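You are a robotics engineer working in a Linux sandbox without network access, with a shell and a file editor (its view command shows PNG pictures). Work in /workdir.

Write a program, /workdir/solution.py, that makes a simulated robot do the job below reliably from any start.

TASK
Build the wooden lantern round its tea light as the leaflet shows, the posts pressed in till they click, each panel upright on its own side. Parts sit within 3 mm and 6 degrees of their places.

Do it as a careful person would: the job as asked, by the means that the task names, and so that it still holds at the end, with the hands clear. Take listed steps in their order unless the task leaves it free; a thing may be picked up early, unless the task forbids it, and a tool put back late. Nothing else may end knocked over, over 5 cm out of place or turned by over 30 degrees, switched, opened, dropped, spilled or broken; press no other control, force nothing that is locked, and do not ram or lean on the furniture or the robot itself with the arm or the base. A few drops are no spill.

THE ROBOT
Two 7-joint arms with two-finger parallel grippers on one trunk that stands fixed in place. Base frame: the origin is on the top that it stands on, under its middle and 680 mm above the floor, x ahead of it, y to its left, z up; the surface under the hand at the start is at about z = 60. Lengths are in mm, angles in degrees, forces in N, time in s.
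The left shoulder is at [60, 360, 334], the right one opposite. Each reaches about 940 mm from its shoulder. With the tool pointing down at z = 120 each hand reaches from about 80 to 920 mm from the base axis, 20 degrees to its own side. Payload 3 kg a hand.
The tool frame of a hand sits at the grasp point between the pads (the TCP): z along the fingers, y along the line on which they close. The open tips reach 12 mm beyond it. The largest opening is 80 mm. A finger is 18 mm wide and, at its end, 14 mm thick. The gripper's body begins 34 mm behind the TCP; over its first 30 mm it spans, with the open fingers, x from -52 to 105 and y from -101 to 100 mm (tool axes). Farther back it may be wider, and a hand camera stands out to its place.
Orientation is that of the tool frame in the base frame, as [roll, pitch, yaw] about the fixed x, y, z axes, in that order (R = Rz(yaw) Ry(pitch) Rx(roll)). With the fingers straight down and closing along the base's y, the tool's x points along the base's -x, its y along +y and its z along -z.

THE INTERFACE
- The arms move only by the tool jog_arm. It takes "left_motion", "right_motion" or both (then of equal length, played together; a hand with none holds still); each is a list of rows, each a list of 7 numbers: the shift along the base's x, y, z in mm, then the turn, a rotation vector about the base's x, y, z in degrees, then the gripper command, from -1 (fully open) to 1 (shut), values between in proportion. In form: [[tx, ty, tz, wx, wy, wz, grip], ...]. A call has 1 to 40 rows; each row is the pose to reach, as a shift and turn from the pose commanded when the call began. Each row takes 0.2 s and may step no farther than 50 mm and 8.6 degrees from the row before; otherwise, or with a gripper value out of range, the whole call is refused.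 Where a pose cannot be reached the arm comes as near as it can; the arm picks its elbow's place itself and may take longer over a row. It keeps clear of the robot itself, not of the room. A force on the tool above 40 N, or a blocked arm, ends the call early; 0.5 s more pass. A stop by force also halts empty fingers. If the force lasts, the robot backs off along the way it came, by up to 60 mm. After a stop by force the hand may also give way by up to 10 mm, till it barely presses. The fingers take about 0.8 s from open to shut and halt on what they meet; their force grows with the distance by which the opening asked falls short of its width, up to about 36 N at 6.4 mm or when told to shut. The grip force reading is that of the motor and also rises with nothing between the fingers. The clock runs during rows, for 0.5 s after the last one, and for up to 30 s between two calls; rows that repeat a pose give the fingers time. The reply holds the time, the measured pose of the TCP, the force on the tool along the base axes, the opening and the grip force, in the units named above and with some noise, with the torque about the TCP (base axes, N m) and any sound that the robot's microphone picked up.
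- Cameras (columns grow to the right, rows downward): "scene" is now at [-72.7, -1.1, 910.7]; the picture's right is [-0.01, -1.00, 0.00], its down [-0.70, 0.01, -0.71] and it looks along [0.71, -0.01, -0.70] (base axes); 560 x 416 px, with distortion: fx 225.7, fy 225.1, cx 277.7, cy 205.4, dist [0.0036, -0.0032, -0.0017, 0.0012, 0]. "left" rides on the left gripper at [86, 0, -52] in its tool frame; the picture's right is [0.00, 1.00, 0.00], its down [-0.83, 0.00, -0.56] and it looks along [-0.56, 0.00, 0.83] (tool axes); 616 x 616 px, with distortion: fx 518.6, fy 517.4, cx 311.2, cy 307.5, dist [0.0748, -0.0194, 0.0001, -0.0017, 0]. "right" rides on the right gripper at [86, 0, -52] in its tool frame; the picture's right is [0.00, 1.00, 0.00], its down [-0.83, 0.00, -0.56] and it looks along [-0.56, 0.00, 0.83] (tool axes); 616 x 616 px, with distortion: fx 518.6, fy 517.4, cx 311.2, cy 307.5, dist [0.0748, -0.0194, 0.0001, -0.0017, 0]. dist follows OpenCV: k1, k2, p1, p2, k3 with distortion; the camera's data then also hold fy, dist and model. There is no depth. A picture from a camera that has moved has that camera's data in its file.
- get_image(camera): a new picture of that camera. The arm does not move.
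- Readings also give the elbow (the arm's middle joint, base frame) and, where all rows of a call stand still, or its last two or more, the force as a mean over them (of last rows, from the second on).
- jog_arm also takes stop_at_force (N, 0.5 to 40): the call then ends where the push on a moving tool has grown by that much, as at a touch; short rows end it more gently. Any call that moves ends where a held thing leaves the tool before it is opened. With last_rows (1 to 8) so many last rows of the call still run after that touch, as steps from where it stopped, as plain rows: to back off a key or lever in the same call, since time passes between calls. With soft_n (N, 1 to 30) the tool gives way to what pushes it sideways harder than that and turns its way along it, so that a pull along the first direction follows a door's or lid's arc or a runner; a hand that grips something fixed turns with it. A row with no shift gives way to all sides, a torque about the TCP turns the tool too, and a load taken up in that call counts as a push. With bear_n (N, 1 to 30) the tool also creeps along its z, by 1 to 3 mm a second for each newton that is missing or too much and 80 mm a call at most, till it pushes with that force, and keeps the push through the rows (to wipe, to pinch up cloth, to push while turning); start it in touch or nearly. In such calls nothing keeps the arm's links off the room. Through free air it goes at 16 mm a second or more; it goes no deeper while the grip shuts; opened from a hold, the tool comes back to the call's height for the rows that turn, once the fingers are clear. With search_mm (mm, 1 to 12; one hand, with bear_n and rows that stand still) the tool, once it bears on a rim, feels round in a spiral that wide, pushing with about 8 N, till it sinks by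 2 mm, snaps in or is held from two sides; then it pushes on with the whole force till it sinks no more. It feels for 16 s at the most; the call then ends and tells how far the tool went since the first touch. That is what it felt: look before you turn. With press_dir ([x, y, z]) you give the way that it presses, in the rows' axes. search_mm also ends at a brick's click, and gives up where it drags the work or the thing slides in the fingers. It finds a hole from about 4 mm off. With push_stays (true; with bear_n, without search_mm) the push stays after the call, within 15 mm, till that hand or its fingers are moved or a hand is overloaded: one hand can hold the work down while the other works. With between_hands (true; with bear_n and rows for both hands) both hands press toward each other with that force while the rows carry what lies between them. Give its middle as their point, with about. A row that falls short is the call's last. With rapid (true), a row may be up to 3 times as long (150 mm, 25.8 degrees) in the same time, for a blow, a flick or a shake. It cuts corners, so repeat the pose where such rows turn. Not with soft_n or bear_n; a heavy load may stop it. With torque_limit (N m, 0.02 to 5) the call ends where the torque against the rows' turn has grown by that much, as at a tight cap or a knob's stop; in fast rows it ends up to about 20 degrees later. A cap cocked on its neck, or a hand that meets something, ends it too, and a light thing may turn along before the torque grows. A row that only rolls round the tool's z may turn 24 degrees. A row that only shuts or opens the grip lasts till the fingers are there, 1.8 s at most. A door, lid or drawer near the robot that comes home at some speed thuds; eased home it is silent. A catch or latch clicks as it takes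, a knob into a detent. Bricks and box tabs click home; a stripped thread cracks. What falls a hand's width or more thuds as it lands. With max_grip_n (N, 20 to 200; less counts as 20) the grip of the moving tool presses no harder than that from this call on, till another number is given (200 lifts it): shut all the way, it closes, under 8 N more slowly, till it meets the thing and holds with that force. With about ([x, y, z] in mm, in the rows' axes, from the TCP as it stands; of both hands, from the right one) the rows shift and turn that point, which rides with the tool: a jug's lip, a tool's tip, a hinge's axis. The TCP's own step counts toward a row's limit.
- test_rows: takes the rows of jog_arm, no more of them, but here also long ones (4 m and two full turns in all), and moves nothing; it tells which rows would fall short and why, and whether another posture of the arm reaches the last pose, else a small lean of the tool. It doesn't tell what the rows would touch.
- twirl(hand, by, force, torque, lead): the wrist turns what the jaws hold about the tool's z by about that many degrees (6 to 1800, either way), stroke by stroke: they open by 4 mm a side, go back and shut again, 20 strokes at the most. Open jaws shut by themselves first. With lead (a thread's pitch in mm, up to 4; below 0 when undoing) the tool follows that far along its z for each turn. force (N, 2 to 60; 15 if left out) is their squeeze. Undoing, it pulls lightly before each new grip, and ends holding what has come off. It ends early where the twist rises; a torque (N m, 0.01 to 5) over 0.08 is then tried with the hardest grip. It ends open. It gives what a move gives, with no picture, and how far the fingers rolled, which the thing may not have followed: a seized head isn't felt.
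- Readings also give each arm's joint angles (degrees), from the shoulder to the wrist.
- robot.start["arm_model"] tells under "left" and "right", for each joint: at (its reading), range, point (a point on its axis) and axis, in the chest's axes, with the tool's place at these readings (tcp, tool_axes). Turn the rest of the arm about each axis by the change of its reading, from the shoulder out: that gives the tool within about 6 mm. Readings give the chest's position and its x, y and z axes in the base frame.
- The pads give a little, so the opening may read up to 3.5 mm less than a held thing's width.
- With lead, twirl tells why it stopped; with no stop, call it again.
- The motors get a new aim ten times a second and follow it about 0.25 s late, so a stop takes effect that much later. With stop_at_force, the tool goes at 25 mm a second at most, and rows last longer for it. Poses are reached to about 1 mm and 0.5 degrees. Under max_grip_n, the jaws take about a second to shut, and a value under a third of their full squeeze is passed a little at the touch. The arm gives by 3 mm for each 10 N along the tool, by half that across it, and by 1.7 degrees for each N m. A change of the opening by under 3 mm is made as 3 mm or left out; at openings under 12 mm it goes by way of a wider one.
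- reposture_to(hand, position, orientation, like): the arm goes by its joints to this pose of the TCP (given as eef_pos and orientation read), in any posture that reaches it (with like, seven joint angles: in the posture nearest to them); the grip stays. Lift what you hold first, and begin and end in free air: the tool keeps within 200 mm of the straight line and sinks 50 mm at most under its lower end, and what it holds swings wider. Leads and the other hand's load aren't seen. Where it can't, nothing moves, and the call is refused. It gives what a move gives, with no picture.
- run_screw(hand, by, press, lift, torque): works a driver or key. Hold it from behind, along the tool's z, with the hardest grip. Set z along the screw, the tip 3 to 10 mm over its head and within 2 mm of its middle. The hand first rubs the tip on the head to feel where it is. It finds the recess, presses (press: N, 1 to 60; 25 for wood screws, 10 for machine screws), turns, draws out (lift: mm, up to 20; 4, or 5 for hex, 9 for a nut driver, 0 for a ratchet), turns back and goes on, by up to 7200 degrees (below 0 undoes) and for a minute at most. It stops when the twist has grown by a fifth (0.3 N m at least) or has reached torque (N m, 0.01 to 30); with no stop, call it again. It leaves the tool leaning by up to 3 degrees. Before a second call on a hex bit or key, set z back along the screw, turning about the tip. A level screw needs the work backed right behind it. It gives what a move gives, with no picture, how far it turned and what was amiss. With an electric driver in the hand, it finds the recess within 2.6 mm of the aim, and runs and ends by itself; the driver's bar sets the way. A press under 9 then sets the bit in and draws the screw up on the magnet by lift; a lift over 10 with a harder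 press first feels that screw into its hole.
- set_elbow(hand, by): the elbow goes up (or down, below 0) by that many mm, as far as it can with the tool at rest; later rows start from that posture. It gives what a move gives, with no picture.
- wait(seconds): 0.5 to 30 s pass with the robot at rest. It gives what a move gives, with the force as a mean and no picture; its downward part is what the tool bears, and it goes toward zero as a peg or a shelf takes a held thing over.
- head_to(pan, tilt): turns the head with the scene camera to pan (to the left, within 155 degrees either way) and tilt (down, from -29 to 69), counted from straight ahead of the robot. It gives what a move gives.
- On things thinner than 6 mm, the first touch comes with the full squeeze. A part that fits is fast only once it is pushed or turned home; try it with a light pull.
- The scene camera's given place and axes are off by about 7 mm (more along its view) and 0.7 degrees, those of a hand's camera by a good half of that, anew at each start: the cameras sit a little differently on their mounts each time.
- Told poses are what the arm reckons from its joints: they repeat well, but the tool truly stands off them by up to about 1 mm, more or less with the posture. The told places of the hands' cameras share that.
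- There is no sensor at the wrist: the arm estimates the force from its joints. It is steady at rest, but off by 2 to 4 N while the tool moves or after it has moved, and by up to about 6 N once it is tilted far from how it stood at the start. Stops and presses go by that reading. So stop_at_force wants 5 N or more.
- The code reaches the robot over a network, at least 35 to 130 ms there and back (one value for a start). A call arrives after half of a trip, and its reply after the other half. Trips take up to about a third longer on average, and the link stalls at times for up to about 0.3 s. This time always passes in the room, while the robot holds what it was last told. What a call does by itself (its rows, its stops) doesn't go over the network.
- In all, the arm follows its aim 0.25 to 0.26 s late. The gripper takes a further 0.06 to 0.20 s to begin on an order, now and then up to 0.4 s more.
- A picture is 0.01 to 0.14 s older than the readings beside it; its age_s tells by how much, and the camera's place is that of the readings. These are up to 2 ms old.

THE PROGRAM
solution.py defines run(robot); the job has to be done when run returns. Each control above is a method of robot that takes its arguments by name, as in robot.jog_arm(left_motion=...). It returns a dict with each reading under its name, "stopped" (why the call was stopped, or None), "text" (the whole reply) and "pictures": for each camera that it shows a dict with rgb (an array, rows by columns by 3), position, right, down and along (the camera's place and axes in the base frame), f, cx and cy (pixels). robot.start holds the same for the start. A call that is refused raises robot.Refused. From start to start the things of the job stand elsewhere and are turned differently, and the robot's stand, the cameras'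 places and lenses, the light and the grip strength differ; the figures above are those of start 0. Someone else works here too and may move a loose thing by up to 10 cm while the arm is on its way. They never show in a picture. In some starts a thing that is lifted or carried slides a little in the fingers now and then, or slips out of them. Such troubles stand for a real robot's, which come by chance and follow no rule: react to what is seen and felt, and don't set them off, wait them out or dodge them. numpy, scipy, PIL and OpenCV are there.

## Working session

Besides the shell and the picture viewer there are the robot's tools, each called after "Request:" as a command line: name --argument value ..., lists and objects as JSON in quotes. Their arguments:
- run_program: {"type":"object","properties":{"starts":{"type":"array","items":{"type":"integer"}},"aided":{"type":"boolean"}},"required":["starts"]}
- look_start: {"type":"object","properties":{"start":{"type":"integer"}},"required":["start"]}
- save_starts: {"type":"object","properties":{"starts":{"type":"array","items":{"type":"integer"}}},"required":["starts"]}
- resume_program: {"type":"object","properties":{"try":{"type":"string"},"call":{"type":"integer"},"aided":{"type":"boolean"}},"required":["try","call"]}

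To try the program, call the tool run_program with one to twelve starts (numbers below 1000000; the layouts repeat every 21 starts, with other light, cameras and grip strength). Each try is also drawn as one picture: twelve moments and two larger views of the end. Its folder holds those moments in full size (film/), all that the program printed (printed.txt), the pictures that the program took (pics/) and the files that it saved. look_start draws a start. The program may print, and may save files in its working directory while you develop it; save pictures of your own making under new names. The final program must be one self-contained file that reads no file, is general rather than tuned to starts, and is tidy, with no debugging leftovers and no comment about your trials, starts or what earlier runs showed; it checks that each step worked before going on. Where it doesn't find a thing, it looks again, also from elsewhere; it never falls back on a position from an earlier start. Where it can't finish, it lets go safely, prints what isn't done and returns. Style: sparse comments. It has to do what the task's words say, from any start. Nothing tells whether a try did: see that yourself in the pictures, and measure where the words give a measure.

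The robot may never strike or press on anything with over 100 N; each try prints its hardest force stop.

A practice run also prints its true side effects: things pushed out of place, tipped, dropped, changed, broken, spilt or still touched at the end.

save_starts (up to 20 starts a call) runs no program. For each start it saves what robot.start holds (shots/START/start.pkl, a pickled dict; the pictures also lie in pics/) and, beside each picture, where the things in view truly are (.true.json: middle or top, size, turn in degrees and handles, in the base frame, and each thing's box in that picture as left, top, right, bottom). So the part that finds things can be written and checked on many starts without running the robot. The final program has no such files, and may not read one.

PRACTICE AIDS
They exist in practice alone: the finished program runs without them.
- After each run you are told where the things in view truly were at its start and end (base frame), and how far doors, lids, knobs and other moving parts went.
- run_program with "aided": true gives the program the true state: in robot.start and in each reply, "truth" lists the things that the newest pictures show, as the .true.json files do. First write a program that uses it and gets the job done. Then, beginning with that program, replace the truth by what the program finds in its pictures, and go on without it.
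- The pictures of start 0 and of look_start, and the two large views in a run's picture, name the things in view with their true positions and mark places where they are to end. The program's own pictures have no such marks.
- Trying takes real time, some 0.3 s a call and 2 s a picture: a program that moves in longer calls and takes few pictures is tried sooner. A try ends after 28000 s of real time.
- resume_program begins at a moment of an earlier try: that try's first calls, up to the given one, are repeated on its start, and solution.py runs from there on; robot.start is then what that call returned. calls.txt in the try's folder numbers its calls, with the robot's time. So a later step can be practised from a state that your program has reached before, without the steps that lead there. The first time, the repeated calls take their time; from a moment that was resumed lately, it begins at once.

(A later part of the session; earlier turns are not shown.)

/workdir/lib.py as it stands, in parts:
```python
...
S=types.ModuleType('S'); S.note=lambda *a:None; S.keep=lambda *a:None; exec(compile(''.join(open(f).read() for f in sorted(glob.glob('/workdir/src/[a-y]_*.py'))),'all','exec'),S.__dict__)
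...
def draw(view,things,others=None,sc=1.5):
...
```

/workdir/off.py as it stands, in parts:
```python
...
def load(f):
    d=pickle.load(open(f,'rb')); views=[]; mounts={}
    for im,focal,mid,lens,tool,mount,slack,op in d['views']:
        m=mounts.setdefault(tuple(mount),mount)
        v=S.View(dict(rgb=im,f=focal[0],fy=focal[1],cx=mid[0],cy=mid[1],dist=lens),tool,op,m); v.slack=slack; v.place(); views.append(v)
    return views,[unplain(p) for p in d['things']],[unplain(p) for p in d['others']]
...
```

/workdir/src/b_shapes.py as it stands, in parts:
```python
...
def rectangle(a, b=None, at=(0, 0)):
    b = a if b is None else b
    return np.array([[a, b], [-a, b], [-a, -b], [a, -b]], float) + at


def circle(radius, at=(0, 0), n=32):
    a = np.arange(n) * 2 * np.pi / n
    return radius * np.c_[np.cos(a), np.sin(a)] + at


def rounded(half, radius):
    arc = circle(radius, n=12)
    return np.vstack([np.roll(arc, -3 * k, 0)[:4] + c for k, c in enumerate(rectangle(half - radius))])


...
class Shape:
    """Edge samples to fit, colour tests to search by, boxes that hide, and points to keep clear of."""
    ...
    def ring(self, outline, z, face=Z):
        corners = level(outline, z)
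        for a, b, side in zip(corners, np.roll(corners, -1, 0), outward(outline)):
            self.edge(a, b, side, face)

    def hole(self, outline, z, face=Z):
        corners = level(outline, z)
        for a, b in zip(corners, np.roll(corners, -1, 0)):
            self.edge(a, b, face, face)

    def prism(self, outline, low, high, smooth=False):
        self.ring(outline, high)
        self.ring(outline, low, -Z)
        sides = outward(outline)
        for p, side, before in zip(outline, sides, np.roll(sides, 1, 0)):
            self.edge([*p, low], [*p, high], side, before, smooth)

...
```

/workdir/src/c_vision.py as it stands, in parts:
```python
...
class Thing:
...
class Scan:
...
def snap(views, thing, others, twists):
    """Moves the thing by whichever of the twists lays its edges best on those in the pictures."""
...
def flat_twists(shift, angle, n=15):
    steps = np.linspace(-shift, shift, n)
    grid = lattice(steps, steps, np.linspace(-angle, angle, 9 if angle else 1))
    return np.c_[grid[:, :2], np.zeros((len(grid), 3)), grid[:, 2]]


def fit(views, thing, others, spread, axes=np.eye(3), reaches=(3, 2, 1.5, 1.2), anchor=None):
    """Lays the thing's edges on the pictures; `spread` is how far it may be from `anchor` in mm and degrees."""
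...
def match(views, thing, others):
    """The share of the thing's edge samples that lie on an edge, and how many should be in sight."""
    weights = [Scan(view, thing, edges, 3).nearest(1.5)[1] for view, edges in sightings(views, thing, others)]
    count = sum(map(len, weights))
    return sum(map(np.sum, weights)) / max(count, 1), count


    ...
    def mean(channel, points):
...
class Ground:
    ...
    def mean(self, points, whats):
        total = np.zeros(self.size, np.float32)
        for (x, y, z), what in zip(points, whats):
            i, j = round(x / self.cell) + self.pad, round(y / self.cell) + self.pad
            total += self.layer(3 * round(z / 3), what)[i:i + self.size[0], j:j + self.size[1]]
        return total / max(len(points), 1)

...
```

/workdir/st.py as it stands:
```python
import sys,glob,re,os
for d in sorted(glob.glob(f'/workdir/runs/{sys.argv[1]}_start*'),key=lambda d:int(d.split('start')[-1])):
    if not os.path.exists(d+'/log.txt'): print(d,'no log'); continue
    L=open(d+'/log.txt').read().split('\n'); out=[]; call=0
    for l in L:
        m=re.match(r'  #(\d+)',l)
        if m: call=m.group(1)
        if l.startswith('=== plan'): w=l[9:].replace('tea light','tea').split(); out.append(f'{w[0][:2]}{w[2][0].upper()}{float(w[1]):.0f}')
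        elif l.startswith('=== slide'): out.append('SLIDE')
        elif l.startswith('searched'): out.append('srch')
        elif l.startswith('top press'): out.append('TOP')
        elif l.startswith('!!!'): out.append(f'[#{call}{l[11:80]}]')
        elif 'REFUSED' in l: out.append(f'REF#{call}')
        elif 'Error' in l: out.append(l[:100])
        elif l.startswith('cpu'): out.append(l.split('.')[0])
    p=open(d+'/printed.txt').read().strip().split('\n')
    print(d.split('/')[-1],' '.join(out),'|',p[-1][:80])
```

Request:
run_program --starts '[0,15,20,1,7,10]' --aided true

```text
start 0: the program ran to its end; ended at 234 s after 120 calls; force stops 0; side effects: none; picture: runs/013_start0/film.png
truly, at the start (base frame, mm): lantern base middle [876.0, 58.0, 66.0], turned 86.0 degrees; battery tea light middle [664.0, -14.0, 78.0], turned 26.0 degrees; fir panel middle [622.0, 153.0, 109.0], turned 96.0 degrees; house panel middle [612.0, 257.0, 109.0], turned 96.0 degrees; star panel middle [663.0, -257.0, 109.0], turned 111.0 degrees; heart panel middle [625.0, -160.0, 109.0], turned 111.0 degrees; lantern roof middle [841.0, 255.0, 77.0], turned -40.0 degrees; corner post middle [838.0, -247.0, 118.0], turned 93.0 degrees; corner post middle [778.0, -250.0, 118.0], turned 93.0 degrees; corner post middle [835.0, -187.0, 118.0], turned 93.0 degrees; corner post middle [775.0, -190.0, 118.0], turned 93.0 degrees; leaflet middle [506.0, -650.0, 193.0], turned 90.0 degrees; foiled travel journal middle [485.0, -940.0, 67.0], turned 94.0 degrees; leaflet middle [456.0, -40.0, 193.0], turned 93.0 degrees; panel holder middle [617.0, 205.0, 71.0], turned 96.0 degrees; letter a type middle [683.0, -590.0, 72.0], turned 99.0 degrees
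truly, at the end (base frame, mm): lantern base middle [742.0, 0.0, 66.0], turned 100.0 degrees; battery tea light middle [741.0, -1.0, 85.0], turned 92.0 degrees; fir panel middle [622.0, 153.0, 109.0], turned 96.0 degrees; house panel middle [612.0, 257.0, 109.0], turned 96.0 degrees; star panel middle [663.0, -257.0, 109.0], turned 111.0 degrees; heart panel middle [625.0, -160.0, 109.0], turned 111.0 degrees; lantern roof middle [841.0, 255.0, 77.0], turned -40.0 degrees; corner post middle [838.0, -247.0, 118.0], turned 93.0 degrees; corner post middle [778.0, -250.0, 118.0], turned 93.0 degrees; corner post middle [835.0, -187.0, 118.0], turned 93.0 degrees; corner post middle [775.0, -190.0, 118.0], turned 93.0 degrees; leaflet middle [506.0, -650.0, 193.0], turned 90.0 degrees
Trying again: neither arm can fit the post.
Trying again: neither arm can fit the post.
Trying again: neither arm can fit the post.
Trying again: neither arm can fit the post.
Trying again: neither arm can fit the post.
Trying again: neither arm can fit the post.
Not done: post, post, post, post, fir, house, star, heart, roof.

start 15: the program ran to its end; ended at 570 s after 427 calls; force stops 0; side effects: none; picture: runs/013_start15/film.png
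truly, at the start (base frame, mm): lantern base middle [859.0, -31.0, 66.0], turned 79.0 degrees; battery tea light middle [725.0, -9.0, 78.0], turned -178.0 degrees; fir panel middle [638.0, 79.0, 109.0], turned 95.0 degrees; house panel middle [628.0, 182.0, 109.0], turned 95.0 degrees; star panel middle [669.0, -223.0, 109.0], turned 105.0 degrees; heart panel middle [642.0, -122.0, 109.0], turned 105.0 degrees; lantern roof middle [814.0, 223.0, 77.0], turned 179.0 degrees; corner post middle [844.0, -232.0, 118.0], turned 91.0 degrees; corner post middle [784.0, -234.0, 118.0], turned 91.0 degrees; corner post middle [842.0, -172.0, 118.0], turned 91.0 degrees; corner post middle [782.0, -174.0, 118.0], turned 91.0 degrees; panel holder middle [633.0, 131.0, 71.0], turned 95.0 degrees; panel holder middle [656.0, -172.0, 71.0], turned 105.0 degrees; letter t type middle [695.0, -410.0, 72.0], turned 83.0 degrees; leaflet middle [461.0, 8.0, 193.0], turned 89.0 degrees; brass heart middle [683.0, -470.0, 72.0], turned 94.0 degrees
truly, at the end (base frame, mm): lantern base middle [711.0, -27.0, 66.0], turned 32.0 degrees; battery tea light middle [712.0, -27.0, 85.0], turned 79.0 degrees; fir panel middle [676.0, -50.0, 117.0], turned 122.0 degrees; house panel middle [734.0, -62.0, 117.0], turned 32.0 degrees; star panel middle [669.0, -223.0, 109.0], turned 105.0 degrees; heart panel middle [642.0, -122.0, 109.0], turned 105.0 degrees; lantern roof middle [814.0, 223.0, 77.0], turned 179.0 degrees; corner post middle [724.0, 31.0, 117.0], turned 33.0 degrees; corner post middle [698.0, -85.0, 117.0], turned 33.0 degrees; corner post middle [653.0, -14.0, 117.0], turned 32.0 degrees; corner post middle [769.0, -40.0, 117.0], turned 33.0 degrees; leaflet middle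 [506.0, -650.0, 193.0], turned 90.0 degrees
Trying again: something has been moved.
Trying again: the post slipped out of the fingers.
Trying again: something has been moved.
Trying again: neither arm can fit the star.
Trying again: neither arm can fit the star.
Trying again: neither arm can fit the star.
Trying again: neither arm can fit the star.
Trying again: neither arm can fit the star.
Trying again: neither arm can fit the star.
Not done: star, heart, roof.

start 20: the program ran to its end; ended at 180 s after 66 calls; force stops 0; side effects: none; picture: runs/013_start20/film.png
truly, at the start (base frame, mm): lantern base middle [851.0, -40.0, 66.0], turned 44.0 degrees; battery tea light middle [815.0, 112.0, 78.0], turned -16.0 degrees; fir panel middle [635.0, 216.0, 109.0], turned 101.0 degrees; house panel middle [615.0, 318.0, 109.0], turned 101.0 degrees; star panel middle [602.0, -190.0, 109.0], turned 89.0 degrees; heart panel middle [604.0, -86.0, 109.0], turned 89.0 degrees; lantern roof middle [831.0, 254.0, 77.0], turned 157.0 degrees; corner post middle [782.0, -239.0, 118.0], turned 86.0 degrees; corner post middle [722.0, -235.0, 118.0], turned 86.0 degrees; corner post middle [787.0, -179.0, 118.0], turned 86.0 degrees; corner post middle [727.0, -175.0, 118.0], turned 86.0 degrees; leaflet middle [506.0, -650.0, 193.0], turned 90.0 degrees; leaflet middle [448.0, 30.0, 193.0], turned 93.0 degrees; panel holder middle [625.0, 267.0, 71.0], turned 101.0 degrees; foiled travel journal middle [485.0, -940.0, 67.0], turned 94.0 degrees; panel holder middle [603.0, -138.0, 71.0], turned 89.0 degrees
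truly, at the end (base frame, mm): lantern base middle [656.0, 35.0, 66.0], turned 44.0 degrees; battery tea light middle [815.0, 112.0, 78.0], turned -16.0 degrees; fir panel middle [635.0, 216.0, 109.0], turned 101.0 degrees; house panel middle [615.0, 318.0, 109.0], turned 101.0 degrees; star panel middle [602.0, -190.0, 109.0], turned 89.0 degrees; heart panel middle [604.0, -86.0, 109.0], turned 89.0 degrees; lantern roof middle [831.0, 254.0, 77.0], turned 157.0 degrees; corner post middle [782.0, -239.0, 118.0], turned 86.0 degrees; corner post middle [722.0, -235.0, 118.0], turned 86.0 degrees; corner post middle [787.0, -179.0, 118.0], turned 86.0 degrees; corner post middle [727.0, -175.0, 118.0], turned 86.0 degrees; leaflet middle [506.0, -650.0, 193.0], turned 90.0 degrees
Trying again: neither arm can fit the tea light.
Trying again: neither arm can fit the tea light.
Trying again: neither arm can fit the tea light.
Trying again: neither arm can fit the tea light.
Trying again: neither arm can fit the tea light.
Trying again: neither arm can fit the tea light.
Not done: tea light, post, post, post, post, fir, house, star, heart, roof.

start 1: the program ran to its end; ended at 338 s after 214 calls; force stops 0; side effects: none; picture: runs/013_start1/film.png
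truly, at the start (base frame, mm): lantern base middle [176.0, -39.0, 6.0], turned 126.0 degrees; battery tea light middle [409.0, -81.0, 18.0], turned -34.0 degrees; fir panel middle [457.0, -185.0, 49.0], turned -95.0 degrees; house panel middle [447.0, -289.0, 49.0], turned -95.0 degrees; star panel middle [380.0, 178.0, 49.0], turned -74.0 degrees; heart panel middle [409.0, 78.0, 49.0], turned -74.0 degrees; lantern roof middle [228.0, -218.0, 17.0], turned -103.0 degrees; corner post middle [177.0, 159.0, 58.0], turned -68.0 degrees; corner post middle [233.0, 182.0, 58.0], turned -68.0 degrees; corner post middle [200.0, 104.0, 58.0], turned -68.0 degrees; corner post middle [255.0, 126.0, 58.0], turned -68.0 degrees; leaflet middle [614.0, -60.0, 133.0], turned -90.0 degrees; panel holder middle [452.0, -237.0, 11.0], turned -95.0 degrees; panel holder middle [394.0, 128.0, 11.0], turned -74.0 degrees; letter t type middle [355.0, 360.0, 12.0], turned -97.0 degrees; brass heart middle [367.0, 420.0, 12.0], turned -86.0 degrees
truly, at the end (base frame, mm): lantern base middle [321.0, -49.0, 6.0], turned 126.0 degrees; battery tea light middle [320.0, -49.0, 25.0], turned 5.0 degrees; fir panel middle [457.0, -185.0, 49.0], turned -95.0 degrees; house panel middle [447.0, -289.0, 49.0], turned -95.0 degrees; star panel middle [380.0, 178.0, 49.0], turned -74.0 degrees; heart panel middle [409.0, 78.0, 49.0], turned -74.0 degrees; lantern roof middle [228.0, -218.0, 17.0], turned -103.0 degrees; corner post middle [177.0, 159.0, 58.0], turned -68.0 degrees; corner post middle [233.0, 182.0, 58.0], turned -68.0 degrees; corner post middle [200.0, 104.0, 58.0], turned -68.0 degrees; corner post middle [255.0, 126.0, 58.0], turned -68.0 degrees; leaflet middle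 [544.0, 600.0, 133.0], turned -90.0 degrees
Trying again: the tea light does not show in its seat.
Trying again: the tea light was not found.
Trying again: the tea light was not found.
Trying again: the base is not where it was.
Trying again: the base is not where it was.
Trying again: neither arm can fit the tea light.
Not done: tea light, post, post, post, post, fir, house, star, heart, roof.

start 7: the program ran to its end; ended at 311 s after 222 calls; force stops 0; side effects: none; picture: runs/013_start7/film.png
truly, at the start (base frame, mm): lantern base middle [242.0, -59.0, 6.0], turned 45.0 degrees; battery tea light middle [461.0, -47.0, 18.0], turned -107.0 degrees; fir panel middle [431.0, -227.0, 49.0], turned -111.0 degrees; house panel middle [394.0, -324.0, 49.0], turned -111.0 degrees; star panel middle [395.0, 168.0, 49.0], turned -67.0 degrees; heart panel middle [436.0, 73.0, 49.0], turned -67.0 degrees; lantern roof middle [250.0, -256.0, 17.0], turned -43.0 degrees; corner post middle [230.0, 202.0, 58.0], turned -91.0 degrees; corner post middle [290.0, 201.0, 58.0], turned -91.0 degrees; corner post middle [229.0, 142.0, 58.0], turned -91.0 degrees; corner post middle [289.0, 141.0, 58.0], turned -91.0 degrees; panel holder middle [413.0, -276.0, 11.0], turned -111.0 degrees; leaflet middle [614.0, -60.0, 133.0], turned -90.0 degrees; panel holder middle [416.0, 121.0, 11.0], turned -67.0 degrees; letter t type middle [355.0, 360.0, 12.0], turned -97.0 degrees; leaflet middle [544.0, 600.0, 133.0], turned -90.0 degrees
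truly, at the end (base frame, mm): lantern base middle [241.0, -59.0, 6.0], turned 45.0 degrees; battery tea light middle [241.0, -59.0, 25.0], turned -104.0 degrees; fir panel middle [431.0, -227.0, 49.0], turned -111.0 degrees; house panel middle [394.0, -324.0, 49.0], turned -111.0 degrees; star panel middle [395.0, 168.0, 49.0], turned -67.0 degrees; heart panel middle [436.0, 73.0, 49.0], turned -67.0 degrees; lantern roof middle [250.0, -256.0, 17.0], turned -43.0 degrees; corner post middle [230.0, 202.0, 58.0], turned -91.0 degrees; corner post middle [290.0, 201.0, 58.0], turned -91.0 degrees; corner post middle [229.0, 142.0, 58.0], turned -91.0 degrees; corner post middle [289.0, 141.0, 58.0], turned -91.0 degrees; leaflet middle [544.0, 600.0, 133.0], turned -90.0 degrees
Trying again: the tea light does not show in its seat.
Trying again: the tea light was not found.
Trying again: the tea light was not found.
Trying again: the tea light was not found.
Trying again: the tea light was not found.
Trying again: the tea light was not found.
Not done: tea light, post, post, post, post, fir, house, star, heart, roof.

start 10: the program ran to its end; ended at 246 s after 134 calls; force stops 0; side effects: none; picture: runs/013_start10/film.png
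truly, at the start (base frame, mm): lantern base middle [200.0, -96.0, 6.0], turned -47.0 degrees; battery tea light middle [568.0, -330.0, 18.0], turned -103.0 degrees; fir panel middle [411.0, -226.0, 49.0], turned -91.0 degrees; house panel middle [409.0, -330.0, 49.0], turned -91.0 degrees; star panel middle [366.0, 190.0, 49.0], turned -84.0 degrees; heart panel middle [377.0, 86.0, 49.0], turned -84.0 degrees; lantern roof middle [274.0, -354.0, 17.0], turned 67.0 degrees; corner post middle [203.0, 194.0, 58.0], turned -93.0 degrees; corner post middle [263.0, 191.0, 58.0], turned -93.0 degrees; corner post middle [200.0, 134.0, 58.0], turned -93.0 degrees; corner post middle [259.0, 131.0, 58.0], turned -93.0 degrees; leaflet middle [592.0, -26.0, 133.0], turned -95.0 degrees; panel holder middle [371.0, 138.0, 11.0], turned -84.0 degrees; panel holder middle [410.0, -278.0, 11.0], turned -91.0 degrees; letter t type middle [355.0, 360.0, 12.0], turned -97.0 degrees; post holder middle [231.0, 162.0, 11.0], turned -93.0 degrees
truly, at the end (base frame, mm): lantern base middle [220.0, -41.0, 6.0], turned -46.0 degrees; battery tea light middle [568.0, -330.0, 18.0], turned -103.0 degrees; fir panel middle [411.0, -226.0, 49.0], turned -91.0 degrees; house panel middle [409.0, -330.0, 49.0], turned -91.0 degrees; star panel middle [366.0, 190.0, 49.0], turned -84.0 degrees; heart panel middle [377.0, 86.0, 49.0], turned -84.0 degrees; lantern roof middle [274.0, -354.0, 17.0], turned 67.0 degrees; corner post middle [203.0, 194.0, 58.0], turned -93.0 degrees; corner post middle [263.0, 191.0, 58.0], turned -93.0 degrees; corner post middle [200.0, 134.0, 58.0], turned -93.0 degrees; corner post middle [259.0, 131.0, 58.0], turned -93.0 degrees; leaflet middle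 [544.0, 600.0, 133.0], turned -90.0 degrees
Trying again: something has been moved.
Trying again: something has been moved.
Trying again: something has been moved.
Trying again: something has been moved.
Trying again: the base is not where it was.
Trying again: something has been moved.
Not done: tea light, post, post, post, post, fir, house, star, heart, roof.
```

```bash
cd /workdir; python st.py 013
```

```text
013_start0 teL7 REF#58 SLIDE poLinf [#99 neither arm can fit the post] SLIDE poLinf [#116 neither arm can fit the post] poLinf [#116 neither arm can fit the post] poLinf [#116 neither arm can fit the post] poLinf [#116 neither arm can fit the post] poLinf [#116 neither arm can fit the post] cpu 84 | Not done: post, post, post, post, fir, house, star, heart, roof.
013_start1 teL2 [#77 the tea light does not show in its seat] [#108 the tea light was not found] [#135 the tea light was not found] SLIDE [#174 the base is not where it was] SLIDE [#202 the base is not where it was] teLinf [#211 neither arm can fit the tea light] cpu 96 | Not done: tea light, post, post, post, post, fir, house, star, heart, roof.
013_start7 teL3 [#78 the tea light does not show in its seat] [#109 the tea light was not found] [#137 the tea light was not found] [#164 the tea light was not found] [#192 the tea light was not found] [#219 the tea light was not found] cpu 64 | Not done: tea light, post, post, post, post, fir, house, star, heart, roof.
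013_start10 teR5 [#45 something has been moved] teR4 [#60 something has been moved] teR4 [#75 something has been moved] teR6 [#90 something has been moved] SLIDE [#111 the base is not where it was] teR6 [#130 something has been moved] cpu 66 | Not done: tea light, post, post, post, post, fir, house, star, heart, roof.
013_start15 teR8 REF#59 SLIDE poR4 srch poR2 [#153 something has been moved] poR2 poR2 [#222 the post slipped out of the fingers] poR3 srch poR2 srch SLIDE fiR1 hoR2 [#374 something has been moved] hoL4 stLinf [#423 neither arm can fit the star] stLinf [#423 neither arm can fit the star] stLinf [#423 neither arm can fit the star] stLinf [#423 neither arm can fit the star] stLinf [#423 neither arm can fit the star] stLinf [#423 neither arm can fit the star] cpu 117 | Not done: star, heart, roof.
013_start20 SLIDE teLinf [#62 neither arm can fit the tea light] teLinf [#62 neither arm can fit the tea light] teLinf [#62 neither arm can fit the tea light] teLinf [#62 neither arm can fit the tea light] teLinf [#62 neither arm can fit the tea light] teLinf [#62 neither arm can fit the tea light] cpu 97 | Not done: tea light, post, post, post, post, fir, house, star, heart, roof.
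```

```bash
cd /workdir && cat > lg.sh <<'EOF'
#!/bin/bash
# lg.sh RUN FROM TO [width]: log between call numbers, without moves
awk -v a=$2 -v b=$3 '/^  #[0-9]/{n=substr($1,2)+0} n>=a&&n<=b' runs/$1/log.txt | grep -v "kept\|KEYS" | grep -v "${5:-^  #}" | cut -c1-${4:-130}
EOF
chmod +x lg.sh; for s in 0 20 10; do echo == $s; grep -A19 "^table" runs/013_start$s/log.txt | grep -v "^  #\|TRUE\|post [0-9]\|^post \[" | tail -14 | cut -c1-110; done; ./lg.sh 013_start0 85 120 150 | grep -v review | head -30
```

```text
== 0
leaflet [456.   -40.16  59.35] 92.65 False
leaflet [ 506.42 -650.53   58.89] 89.90 False
post holder [ 806.79 -218.6    58.34] 3.00 False
panel holder [617.13 205.39  58.1 ] 95.89 False
panel holder [ 644.75 -209.18   57.91] 111.41 False
base [877.11  58.61  58.18] 85.79 False
roof [842.22 255.87  58.27] 50.35 False
tea light [664.38 -13.8   58.75] -8.00 False
fir [622.52 153.49  62.68] 95.97 False
house [611.78 257.29  62.78] 95.79 False
star [ 663.85 -257.84   62.6 ] 111.68 False
heart [ 624.25 -161.33   62.63] 114.96 False
   kept k001_survey
=== plan tea light 7.08 left 0 [17.56 32.87  6.4  98.63 33.52 46.27 81.72] [-21.95  21.95  88.04]
== 20
leaflet [ 506.89 -650.37   58.98] 89.93 False
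post holder [ 754.81 -207.02   58.67] 85.48 False
panel holder [625.02 267.39  58.02] 100.70 False
panel holder [ 602.64 -138.     57.93] 88.77 False
base [851.33 -39.69  59.07] 44.32 False
roof [832.   254.22  58.84] 67.40 False
tea light [815.38 111.79  59.42] -12.03 False
fir [634.75 216.12  62.65] 100.61 False
house [615.26 318.84  62.94] 100.58 False
star [ 599.62 -190.33   62.81] 91.87 False
heart [600.14 -87.07  62.73] 89.77 False
   kept k001_survey
sites ((686.00, 5.00, 44, 19.10), (671.00, 20.00, 44, 20.71), (656.00, 35.00, 44, 21.75), (686.00, 35.00, 44, 
=== slide right 9.50 [-195.     75.      0.      0.01    0.02    0.  ] [-15.69  15.69  89.  ]
== 10
leaflet [543.11 600.88  -1.27] -89.92 False
leaflet [592.51 -26.36  -1.17] -94.94 False
post holder [230.55 162.47  -1.91] 86.92 False
panel holder [ 409.84 -278.99   -1.94] 89.00 False
panel holder [370.76 138.25  -1.84] 96.08 False
base [199.83 -96.68  -1.16] 43.22 False
roof [ 274.   -354.62   -1.72] 67.35 False
tea light [ 568.36 -329.99   -1.53] -11.69 False
fir [ 410.79 -227.22    2.03] 89.13 False
house [ 408.48 -330.93    2.2 ] 89.11 False
star [367.08 190.15   2.55] 99.30 False
heart [376.32  86.5    2.69] 96.17 False
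   kept k001_survey
=== plan tea light 4.68 right 0 [  -7.32   19.      2.53  126.73   25.04   45.23 -132.63] [ 20.91 -12.07 118.5
track lantern 0.78 233 [ 0.19  0.06  0.09  0.   -0.01  0.03] [876.02  58.32  59.72] 85.87
track lantern 0.70 166 [-0.05 -0.06 -0.08  0.03  0.08  0.01] [875.97  58.26  59.64] 85.88
      TRUE lantern base 876 59 66 86 0
      TRUE battery tea light 876 59 85 92 0
      TRUE lantern base 727 103 66 97 0
      TRUE battery tea light 726 103 85 92 0
track lantern 0.80 235 [ 0.65  0.22  0.01 -0.   -0.07 10.54] [726.99 103.29  59.65] 96.56
=== plan post inf left 0 [ 50.51  80.37 -31.26  16.8    1.1   58.19  54.72] [  0. -40.   0.]
!!! TROUBLE neither arm can fit the post
sites ((742.00, -2.00, 97, 221.84), (742.00, 28.00, 97, 234.76), (757.00, 13.00, 97, 234.95), (757.00, 43.00, 97, 241.40), (742.00, 58.00, 97, 332.33)
=== slide left 0.34 [  15.   -105.      0.     -0.      0.07   -0.  ] [  -0.   -0. -150.]
track lantern 0.74 223 [-0.09  0.29  0.38 -0.03 -0.04  0.1 ] [726.9  103.58  60.03] 96.66
track lantern 0.74 222 [-0.02  0.   -0.06 -0.01  0.02  0.  ] [726.88 103.58  59.98] 96.66
track lantern 0.67 198 [-0.01 -0.06 -0.01 -0.01  0.   -0.02] [726.87 103.53  59.97] 96.65
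      TRUE battery tea light 726 104 85 92 0
      TRUE lantern base 742 0 66 100 0
      TRUE battery tea light 741 -1 85 92 0
track lantern 0.77 225 [-0.3   1.51 -0.17  0.06 -0.04  3.22] [741.55   0.18  59.8 ] 99.87
=== plan post inf left 0 [ 50.51  80.37 -31.26  16.8    1.1   58.19  54.72] [  0. -40.   0.]
!!! TROUBLE neither arm can fit the post
sites ((652.00, 15.00, 100, 422.70), (637.00, 0.00, 100, 422.73), (727.00, 150.00, 100, 422.73), (682.00, 45.00, 100, 422.76), (652.00, -15.00, 100, 4
=== plan post inf left 0 [ 50.51  80.37 -31.26  16.8    1.1   58.19  54.72] [  0. -40.   0.]
!!! TROUBLE neither arm can fit the post
sites ((652.00, 15.00, 100, 422.70), (637.00, 0.00, 100, 422.73), (727.00, 150.00, 100, 422.73), (682.00, 45.00, 100, 422.76), (652.00, -15.00, 100, 4
=== plan post inf left 0 [ 50.51  80.37 -31.26  16.8    1.1   58.19  54.72] [  0. -40.   0.]
!!! TROUBLE neither arm can fit the post
sites ((652.00, 15.00, 100, 422.70), (637.00, 0.00, 100, 422.73), (727.00, 150.00, 100, 422.73), (682.00, 45.00, 100, 422.76), (652.00, -15.00, 100, 4
=== plan post inf left 0 [ 50.51  80.37 -31.26  16.8    1.1   58.19  54.72] [  0. -40.   0.]
!!! TROUBLE neither arm can fit the post
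sites ((652.00, 15.00, 100, 422.70), (637.00, 0.00, 100, 422.73), (727.00, 150.00, 100, 422.73), (682.00, 45.00, 100, 422.76), (652.00, -15.00, 100, 4
```

```bash
cd /workdir && grep "find leaflet" runs/013_start*/log.txt | cut -c10-110; ./lg.sh 013_start10 40 62 150 | grep -v TRUE | head -24;  grep "^confirm" runs/013_start*/log.txt | cut -c10-; ./lg.sh 013_start15 145 240 150 "^  #\|^load\|review.* 0.[6-9]" | head -70
```

```text
start0/log.txt:   find leaflet 0.90 [ 502.84 -647.75   59.8 ] 89.85
start0/log.txt:   find leaflet 0.49 [452.42 -43.28  59.93] 91.45
start0/log.txt:   find leaflet 0.97 [456.  -40.2  59.4] 92.63
start0/log.txt:   find leaflet 0.87 [ 506.48 -650.45   58.95] 89.91
start1/log.txt:   find leaflet 0.95 [541.7  595.4   -0.03] -90.09
start1/log.txt:   find leaflet 0.57 [612.33 -56.22   0.39] -89.68
start1/log.txt:   find leaflet 0.95 [614.11 -60.53  -0.68] -89.95
start1/log.txt:   find leaflet 0.95 [543.51 599.96  -0.9 ] -90.02
start1/log.txt:   find leaflet 0.64 None None
start10/log.txt:   find leaflet 0.96 [540.23 596.46  -0.28] -89.93
start10/log.txt:   find leaflet 0.72 [589.58 -28.97  -0.06] -94.87
start10/log.txt:   find leaflet 0.96 [543.16 600.89  -1.38] -89.93
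start10/log.txt:   find leaflet 0.95 [592.54 -26.38  -1.29] -94.95
start15/log.txt:   find leaflet 0.75 [ 501.6  -652.95   59.93] 89.71
start15/log.txt:   find leaflet 0.73 [457.99   5.9   59.46] 88.70
start15/log.txt:   find leaflet 0.96 [460.04   8.26  59.86] 89.07
start15/log.txt:   find leaflet 0.85 [ 505.27 -650.47   59.31] 89.84
start20/log.txt:   find leaflet 0.86 [ 503.5  -647.65   59.78] 89.96
start20/log.txt:   find leaflet 0.58 [447.54  27.55  59.81] 92.70
start20/log.txt:   find leaflet 0.92 [447.76  30.63  59.15] 93.00
start20/log.txt:   find leaflet 0.82 [ 506.96 -650.42   58.92] 89.95
start7/log.txt:   find leaflet 0.95 [540.65 596.23  -0.11] -89.93
start7/log.txt:   find leaflet 0.58 [612.48 -56.59   0.09] -89.76
start7/log.txt:   find leaflet 0.95 [614.33 -60.31  -0.55] -90.02
start7/log.txt:   find leaflet 0.95 [543.46 600.56  -0.75] -89.92
start7/log.txt:   find leaflet 0.71 None None
start7/log.txt:   find leaflet 0.63 None None
start7/log.txt:   find leaflet 0.66 None None
start7/log.txt:   find leaflet 0.71 None None
start7/log.txt:   find leaflet 0.63 None None
start7/log.txt:   find leaflet 0.66 None None
start7/log.txt:   find leaflet 0.68 None None
start7/log.txt:   find leaflet 0.63 None None
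   find leaflet 0.96 [543.16 600.89  -1.38] -89.93
   find leaflet 0.95 [592.54 -26.38  -1.29] -94.95
   find post holder 0.75 [230.52 162.43  -2.03] 86.88
   find panel holder 0.82 [ 409.79 -279.03   -2.06] 89.00
   find panel holder 0.77 [370.68 138.23  -1.96] 96.09
   find base 0.94 [199.73 -96.73  -1.28] 43.22
   find roof 0.87 [ 273.94 -354.72   -1.84] 67.34
   find tea light 0.84 [ 568.43 -330.06   -1.65] 0.12
   find fir 0.74 [ 410.68 -227.23    1.91] 89.01
   find house 0.82 [ 408.46 -330.97    2.08] 89.08
   find star 0.90 [365.23 190.09   2.43] 96.09
   find heart 0.83 [376.28  86.48   2.58] 96.15
   find post 0.87 [198.86 134.2    3.51] 87.04
   find post 0.86 [261.91 191.17   3.39] 86.97
   find post 0.86 [258.74 131.06   3.45] 87.31
   find post 0.86 [201.96 194.23   3.47] 86.51
table -1.63 ([ 0.71  1.5  -8.81 -0.28 -0.16  0.26], [ 0.02 -1.95 -2.53  0.21 -0.31 -0.05])
leaflet [543.11 600.88  -1.27] -89.92 False
leaflet [592.51 -26.36  -1.17] -94.94 False
post holder [230.55 162.47  -1.91] 86.92 False
panel holder [ 409.84 -278.99   -1.94] 89.00 False
panel holder [370.76 138.25  -1.84] 96.08 False
base [199.83 -96.68  -1.16] 43.22 False
roof [ 274.   -354.62   -1.72] 67.35 False
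start0/log.txt:confirm tea light 0.81 38 (0.82, 194)
start1/log.txt:confirm tea light 0.29 38 (0.74, 211)
start15/log.txt:confirm tea light 0.56 38 (0.76, 201)
start15/log.txt:confirm post 0.81 81 (0.82, 261)
start15/log.txt:confirm post 0.89 77 (0.82, 253)
start15/log.txt:confirm post 0.88 80 (0.81, 383)
start15/log.txt:confirm post 0.86 80 (0.85, 455)
start15/log.txt:confirm fir 0.82 32 (0.84, 547)
start15/log.txt:confirm house 0.70 32 (0.84, 564)
start7/log.txt:confirm tea light 0.26 38 (0.73, 224)
      TRUE corner post 806 4 118 78 1
push -0.09 [-3.8  0.1 16.9]
    TEXT heard: snap
      TRUE lantern base 756 -28 66 78 0
      TRUE battery tea light 756 -27 85 124 0
      TRUE corner post 806 4 117 78 0
push -1.10 [-3.6 -2.  19.3]
seated -1.10 [-3.6 -2.  19.3] 1
confirm post 0.81 81 (0.82, 261)
=== plan post 1.81 right 2 [  10.56   27.9    -0.3    92.79   -1.83   49.32 -170.84] [-7.85  7.85 89.75]
   review post holder 0.31 71 [-0.42  0.25  0.22  0.01  0.01 -0.06]
   find post holder 0.46 None None
   find post 0.33 None None
!!! TROUBLE something has been moved
   find post 0.80 [ 844.19 -232.22   64.02] 92.15
=== plan post 1.83 right 2 [10.59 27.96 -0.28 92.69 -1.83 49.36  9.2 ] [ -7.85  -7.85 -89.75]
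track post 0.88 72 [ 0.17  1.01  0.08  0.02  0.01 -0.81] [ 784.65 -233.83   63.7 ] 91.35
track post 0.79 70 [-0.21 -0.12  0.32  0.02  0.01 -0.03] [ 784.44 -233.95   64.01] 91.31
track post 0.77 70 [-0.27  0.03  0.38  0.03  0.01  0.04] [ 784.17 -233.92   64.39] 91.35
      TRUE corner post 784 -234 169 91 0
      TRUE corner post 783 -235 244 91 0
      TRUE corner post 789 -78 244 78 0
      TRUE panel holder 633 131 71 95 0
      TRUE corner post 789 -79 244 78 0
track lantern 0.84 205 [-0.79  0.01 -0.1   0.01  0.02 -0.04] [755.62 -28.46  60.09] 77.77
      TRUE corner post 787 -77 142 78 0
      TRUE corner post 787 -78 142 78 0
track lantern 0.69 159 [-0.35  0.41  0.45 -0.06 -0.06 -0.55] [755.28 -28.05  60.54] 77.23
      TRUE corner post 786 -78 129 78 0
      TRUE corner post 787 -77 129 77 0
      TRUE corner post 787 -78 129 77 0
track lantern 0.72 145 [-0.05 -0.18 -0.37  0.03  0.04  0.45] [755.23 -28.22  60.17] 77.67
      TRUE corner post 787 -78 129 78 0
      TRUE corner post 787 -77 129 78 1
      TRUE corner post 788 -78 129 78 0
before [ -0.61   0.5  -11.03  -0.09  -0.11  -0.38]
      TRUE corner post 788 -78 126 78 0
      TRUE corner post 788 -78 124 78 0
      TRUE lantern base 755 -28 66 78 0
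      TRUE battery tea light 755 -27 85 124 0
      TRUE corner post 787 -77 123 78 0
      TRUE corner post 805 4 117 78 0
      TRUE lantern base 755 -27 66 77 0
      TRUE corner post 787 -77 121 78 0
      TRUE corner post 805 5 117 78 0
entry 0.20 3.23 [ 0.2  1.1 -1. ]
      TRUE corner post 787 -77 118 78 0
push 0.23 [-1.7  0.4  8.4]
      TRUE battery tea light 755 -26 85 124 0
      TRUE corner post 788 -77 118 78 0
push 0.13 [-2.6  0.1 11.3]
      TRUE lantern base 755 -27 66 78 0
push 0.23 [-3.4  0.7 15.8]
    TEXT heard: snap
      TRUE lantern base 756 -27 66 78 0
      TRUE battery tea light 756 -26 85 124 0
      TRUE corner post 788 -77 117 78 0
      TRUE corner post 806 5 117 78 0
push -0.87 [-4.  -2.2 18.1]
seated -0.87 [-4.  -2.2 18.1] 1
confirm post 0.89 77 (0.82, 253)
=== plan post 1.97 right 0 [ 9.95 40.13 -0.27 72.61 -1.47 57.27  8.23] [ -7.85  -7.85 -89.75]
track post 0.88 72 [ 0.03 -0.31 -0.05  0.02  0.   -0.6 ] [ 844.21 -232.53   63.97] 91.55
track post 0.82 70 [ 0.08 -0.12  0.25  0.02  0.   -0.04] [ 844.3  -232.64   64.22] 91.51
track post 0.83 70 [-0.02  0.05  0.19  0.02  0.   -0.04] [ 844.27 -232.59   64.41] 91.48
      TRUE corner post 844 -233 118 91 0
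    TEXT stopped in row 2 (right hand): the held thing left the tool; the commanded pose is now the measured one
      TRUE corner post 844 -231 118 91 0
!!! TROUBLE the post slipped out of the fingers
   find post 0.87 [ 844.1  -230.94   63.96] 90.78
```

```bash
cd /workdir && cat runs/013_start*/log.txt | grep "review" | sed 's/tea light/tea/;s/ holder/holder/' | awk '$3<0.5{a[$2]=a[$2]" "$3"/"$4} {n[$2]++} END{for(k in n)print k,n[k],a[k]}' | cut -c1-400; ./lg.sh 013_start10 43 45 150 | grep -v TRUE | tail -8; ./lg.sh 013_start15 216 223 170 "^load"; ls runs/013_start7/*.pkl | head -12 | tr '\n' ' '
```

```text
star 24  0.05/34
postholder 39  0.44/65 0.45/64 0.45/64 0.12/61 0.31/71 0.43/126
lantern 9 
fir 27  0.41/63
house 16 
base 32 
panelholder 73  0.15/57 0.15/57 0.29/114 0.15/57 0.32/113 0.15/57 0.29/115 0.16/41 0.19/70 0.48/158
leaflet 15  0.49/19 0.48/19 0.48/19 0.48/19
heart 34 
roof 33 
post 112  0.08/128 0.15/139 0.44/115 0.37/154 0.08/130 0.29/115
tea 10 
   review fir 0.77 72 [ 0.19  1.02 -0.07 -0.01  0.01 -0.08]
   review star 0.05 34 [-5.99 -4.24 -0.   -0.    0.   -0.25]
   find star 0.33 None None
   review heart 0.78 44 [-0.94  2.62 -0.    0.   -0.01  0.33]
   review post 0.56 49 [-3.02  5.95  0.   -0.   -0.    1.26]
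   find post 0.71 None None
   review post 0.65 56 [-3.5   6.18  0.   -0.    0.    1.02]
!!! TROUBLE something has been moved
  #218 t299.2 jog r [  5.33  -0.36 -26.99  -0.32   0.     0.02   0.05] -> [ 844.7 -233.1  153.7] F [0.1 2.1 1.6] w 38.00 0.10  
  #219 t300.0 jog r [-0.57  0.54 -0.29  0.17 -0.09  0.01  0.05] -> [ 843.6 -231.7  154.1] F [0.5 1.1 1. ] w 38.00 0.00  
  #220 t300.7 jog r [ 0.53 -0.86 -0.69  0.17  0.01  0.01  0.05] -> [ 844.8 -233.   152.8] F [-0.5  2.6  1.2] w 38.00 0.10  
  #221 t302.3 jog r [0. 0. 0. 0. 0. 0. 1.] -> [ 844.7 -232.9  152.8] F [-0.6  2.4  1.5] w 17.90 32.90  
      TRUE corner post 844 -233 118 91 0
  #222 t303.6 jog r [ 0.  0. 50.  0.  0.  0.  1.] -> [ 844.3 -233.   202.6] F [ 2.   0.5 -1.1] w 0.00 25.50  stopped in row 2 (right hand): the held thing left the tool; 
    TEXT stopped in row 2 (right hand): the held thing left the tool; the commanded pose is now the measured one
      TRUE corner post 844 -231 118 91 0
!!! TROUBLE the post slipped out of the fingers
  #223 t304.6 jog r [0.   0.   0.   0.   0.   0.   0.65] -> [ 844.3 -233.1  202.6] F [ 2.   0.4 -1.2] w 14.00 0.00  
runs/013_start7/k001_survey.pkl runs/013_start7/k002_pick.pkl runs/013_start7/k003_pick.pkl runs/013_start7/k004_pick.pkl runs/013_start7/k005_place.pkl runs/013_start7/k006_place.pkl runs/013_start7/k007_place.pkl runs/013_start7/k008_after.pkl runs/013_start7/k009_round.pkl runs/013_start7/k010_round.pkl runs/013_start7/k011_round.pkl runs/013_start7/k012_round.pkl 
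```

```bash
cd /workdir && cat > kv.py <<'EOF'
from off import *
# kv.py out scale run:k ...
ims=[]
for a in sys.argv[3:]:
    r,k=a.split(':'); f=glob.glob(f'runs/{r}/k{int(k):03d}_*.pkl')[0]
    views,things,others=load(f)
    for v in views[:3]: ims.append(draw(v,things+others[:0],things+others,float(sys.argv[2])))
n=3 if len(ims)>4 or len(ims)==3 else 2
while len(ims)%n: ims.append(ims[0]*0)
cv2.imwrite(f'v/{sys.argv[1]}.png',np.vstack([np.hstack(ims[k:k+n]) for k in range(0,len(ims),n)])[...,::-1])
EOF
python kv.py a 0.9 013_start7:8 013_start1:8 013_start10:2 013_start7:7
```

```text
(no output)
```

View /workdir/v/a.png

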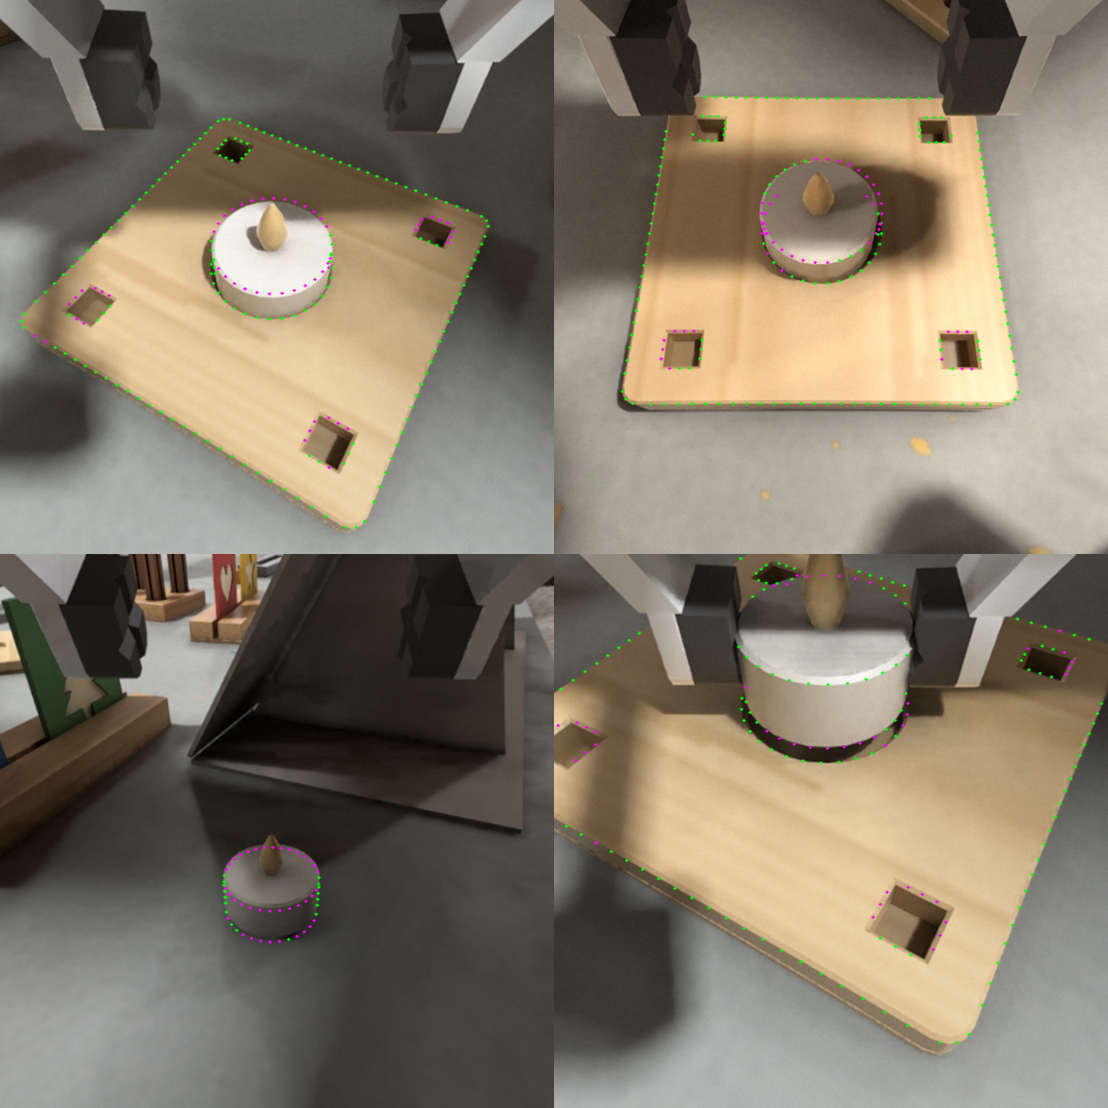

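```bash
cd /workdir && cat > t4.py <<'EOF'
from off import *
data=[]
for d in sorted(glob.glob('runs/013_start*')+glob.glob('runs/009_start*')):
    for f in sorted(glob.glob(d+'/k00[4-8]_*.pkl')):
        v,t,o=load(f)
        if t[0].kind=='base' and len(t)>1: data.append((v,t))
print(len(data))
def ringonly():
    s=S.Shape(90); s.ring(S.rounded(57.9,5),11.2); return s
for v,t in data:
    t[0].shape=ringonly(); S.fit(v,t[0],t,[2,2,.3,.1,.1,2])
def test(name,make,vals):
    out=[]
    for x in vals:
        sh=S.Shape(90,2.0); make(sh,x); r=[]
        for v,t in data:
            m,c=S.match(v,S.Thing('x',t[0].T,sh),t[1:])
            if c>5: r.append(m)
        out.append(f'{x}:{np.mean(r):.2f}')
    print(name,*out)
for z in (12,11):
    test(f'socket z{z}',lambda s,x:[s.hole(S.rectangle(x,at=c),z) for c in S.CORNERS],(4.9,5.1,5.3,5.5,5.7,5.9,6.1,6.3,6.5,6.7))
test('recess',lambda s,x:s.hole(S.circle(x),12),(19.8,20,20.2,20.4,20.6,20.8,21,21.3))
for z in (12,11.6,11.2,10.8):
    test(f'ring z{z}',lambda s,x:s.ring(S.rounded(x,5),z),(57,57.3,57.6,57.9,58.2,58.5))
data=[]
for d in sorted(glob.glob('runs/013_start*')+glob.glob('runs/009_start*')):
    for f in sorted(glob.glob(d+'/k00[2-4]_pick.pkl')):
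        v,t,o=load(f)
        if t[0].kind=='tea light': data.append((v,t[0]))
for r,top,h in ((19,19,16.8),(19,19,16.2),(19,18.5,16.8),(19,18.5,16.5),(19,18.3,17),(19,18.7,16.3),(18.8,18.5,16.5),(19,18,17)):
    sh=S.Shape(0); sh.prism(S.circle(r),0,h-.5,True); sh.edges=sh.edges[32:]; sh.ring(S.circle(top),h); res=[]
    for v,t in data:
        c=S.Thing('x',t.T,sh); S.snap(v,c,[],S.flat_twists(3,0)); S.fit(v,c,[],[4,4,.4,.1,.1,3]); res.append(S.match(v,c,[])[0])
    print(r,top,h,np.mean(res).round(2),np.sort(res)[:5])
EOF
python t4.py
```

```text
31
socket z12 4.9:0.45 5.1:0.43 5.3:0.40 5.5:0.42 5.7:0.49 5.9:0.61 6.1:0.57 6.3:0.35 6.5:0.15 6.7:0.06
socket z11 4.9:0.52 5.1:0.75 5.3:0.74 5.5:0.56 5.7:0.38 5.9:0.27 6.1:0.23 6.3:0.23 6.5:0.25 6.7:0.22
recess 19.8:0.35 20:0.34 20.2:0.48 20.4:0.67 20.6:0.67 20.8:0.43 21:0.18 21.3:0.08
ring z12 57:0.44 57.3:0.47 57.6:0.48 57.9:0.47 58.2:0.32 58.5:0.10
ring z11.6 57:0.34 57.3:0.37 57.6:0.59 57.9:0.75 58.2:0.33 58.5:0.09
ring z11.2 57:0.18 57.3:0.23 57.6:0.44 57.9:0.96 58.2:0.46 58.5:0.15
ring z10.8 57:0.11 57.3:0.15 57.6:0.36 57.9:0.74 58.2:0.61 58.5:0.33
19 19 16.8 0.85 [0.61 0.72 0.74 0.76 0.76]
19 19 16.2 0.9 [0.74 0.78 0.81 0.81 0.87]
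19 18.5 16.8 0.64 [0.45 0.55 0.56 0.59 0.59]
19 18.5 16.5 0.6 [0.43 0.49 0.51 0.51 0.53]
19 18.3 17 0.69 [0.39 0.57 0.58 0.59 0.64]
19 18.7 16.3 0.65 [0.46 0.49 0.5  0.5  0.57]
18.8 18.5 16.5 0.56 [0.36 0.43 0.43 0.45 0.47]
19 18 17 0.71 [0.34 0.45 0.54 0.56 0.65]
```

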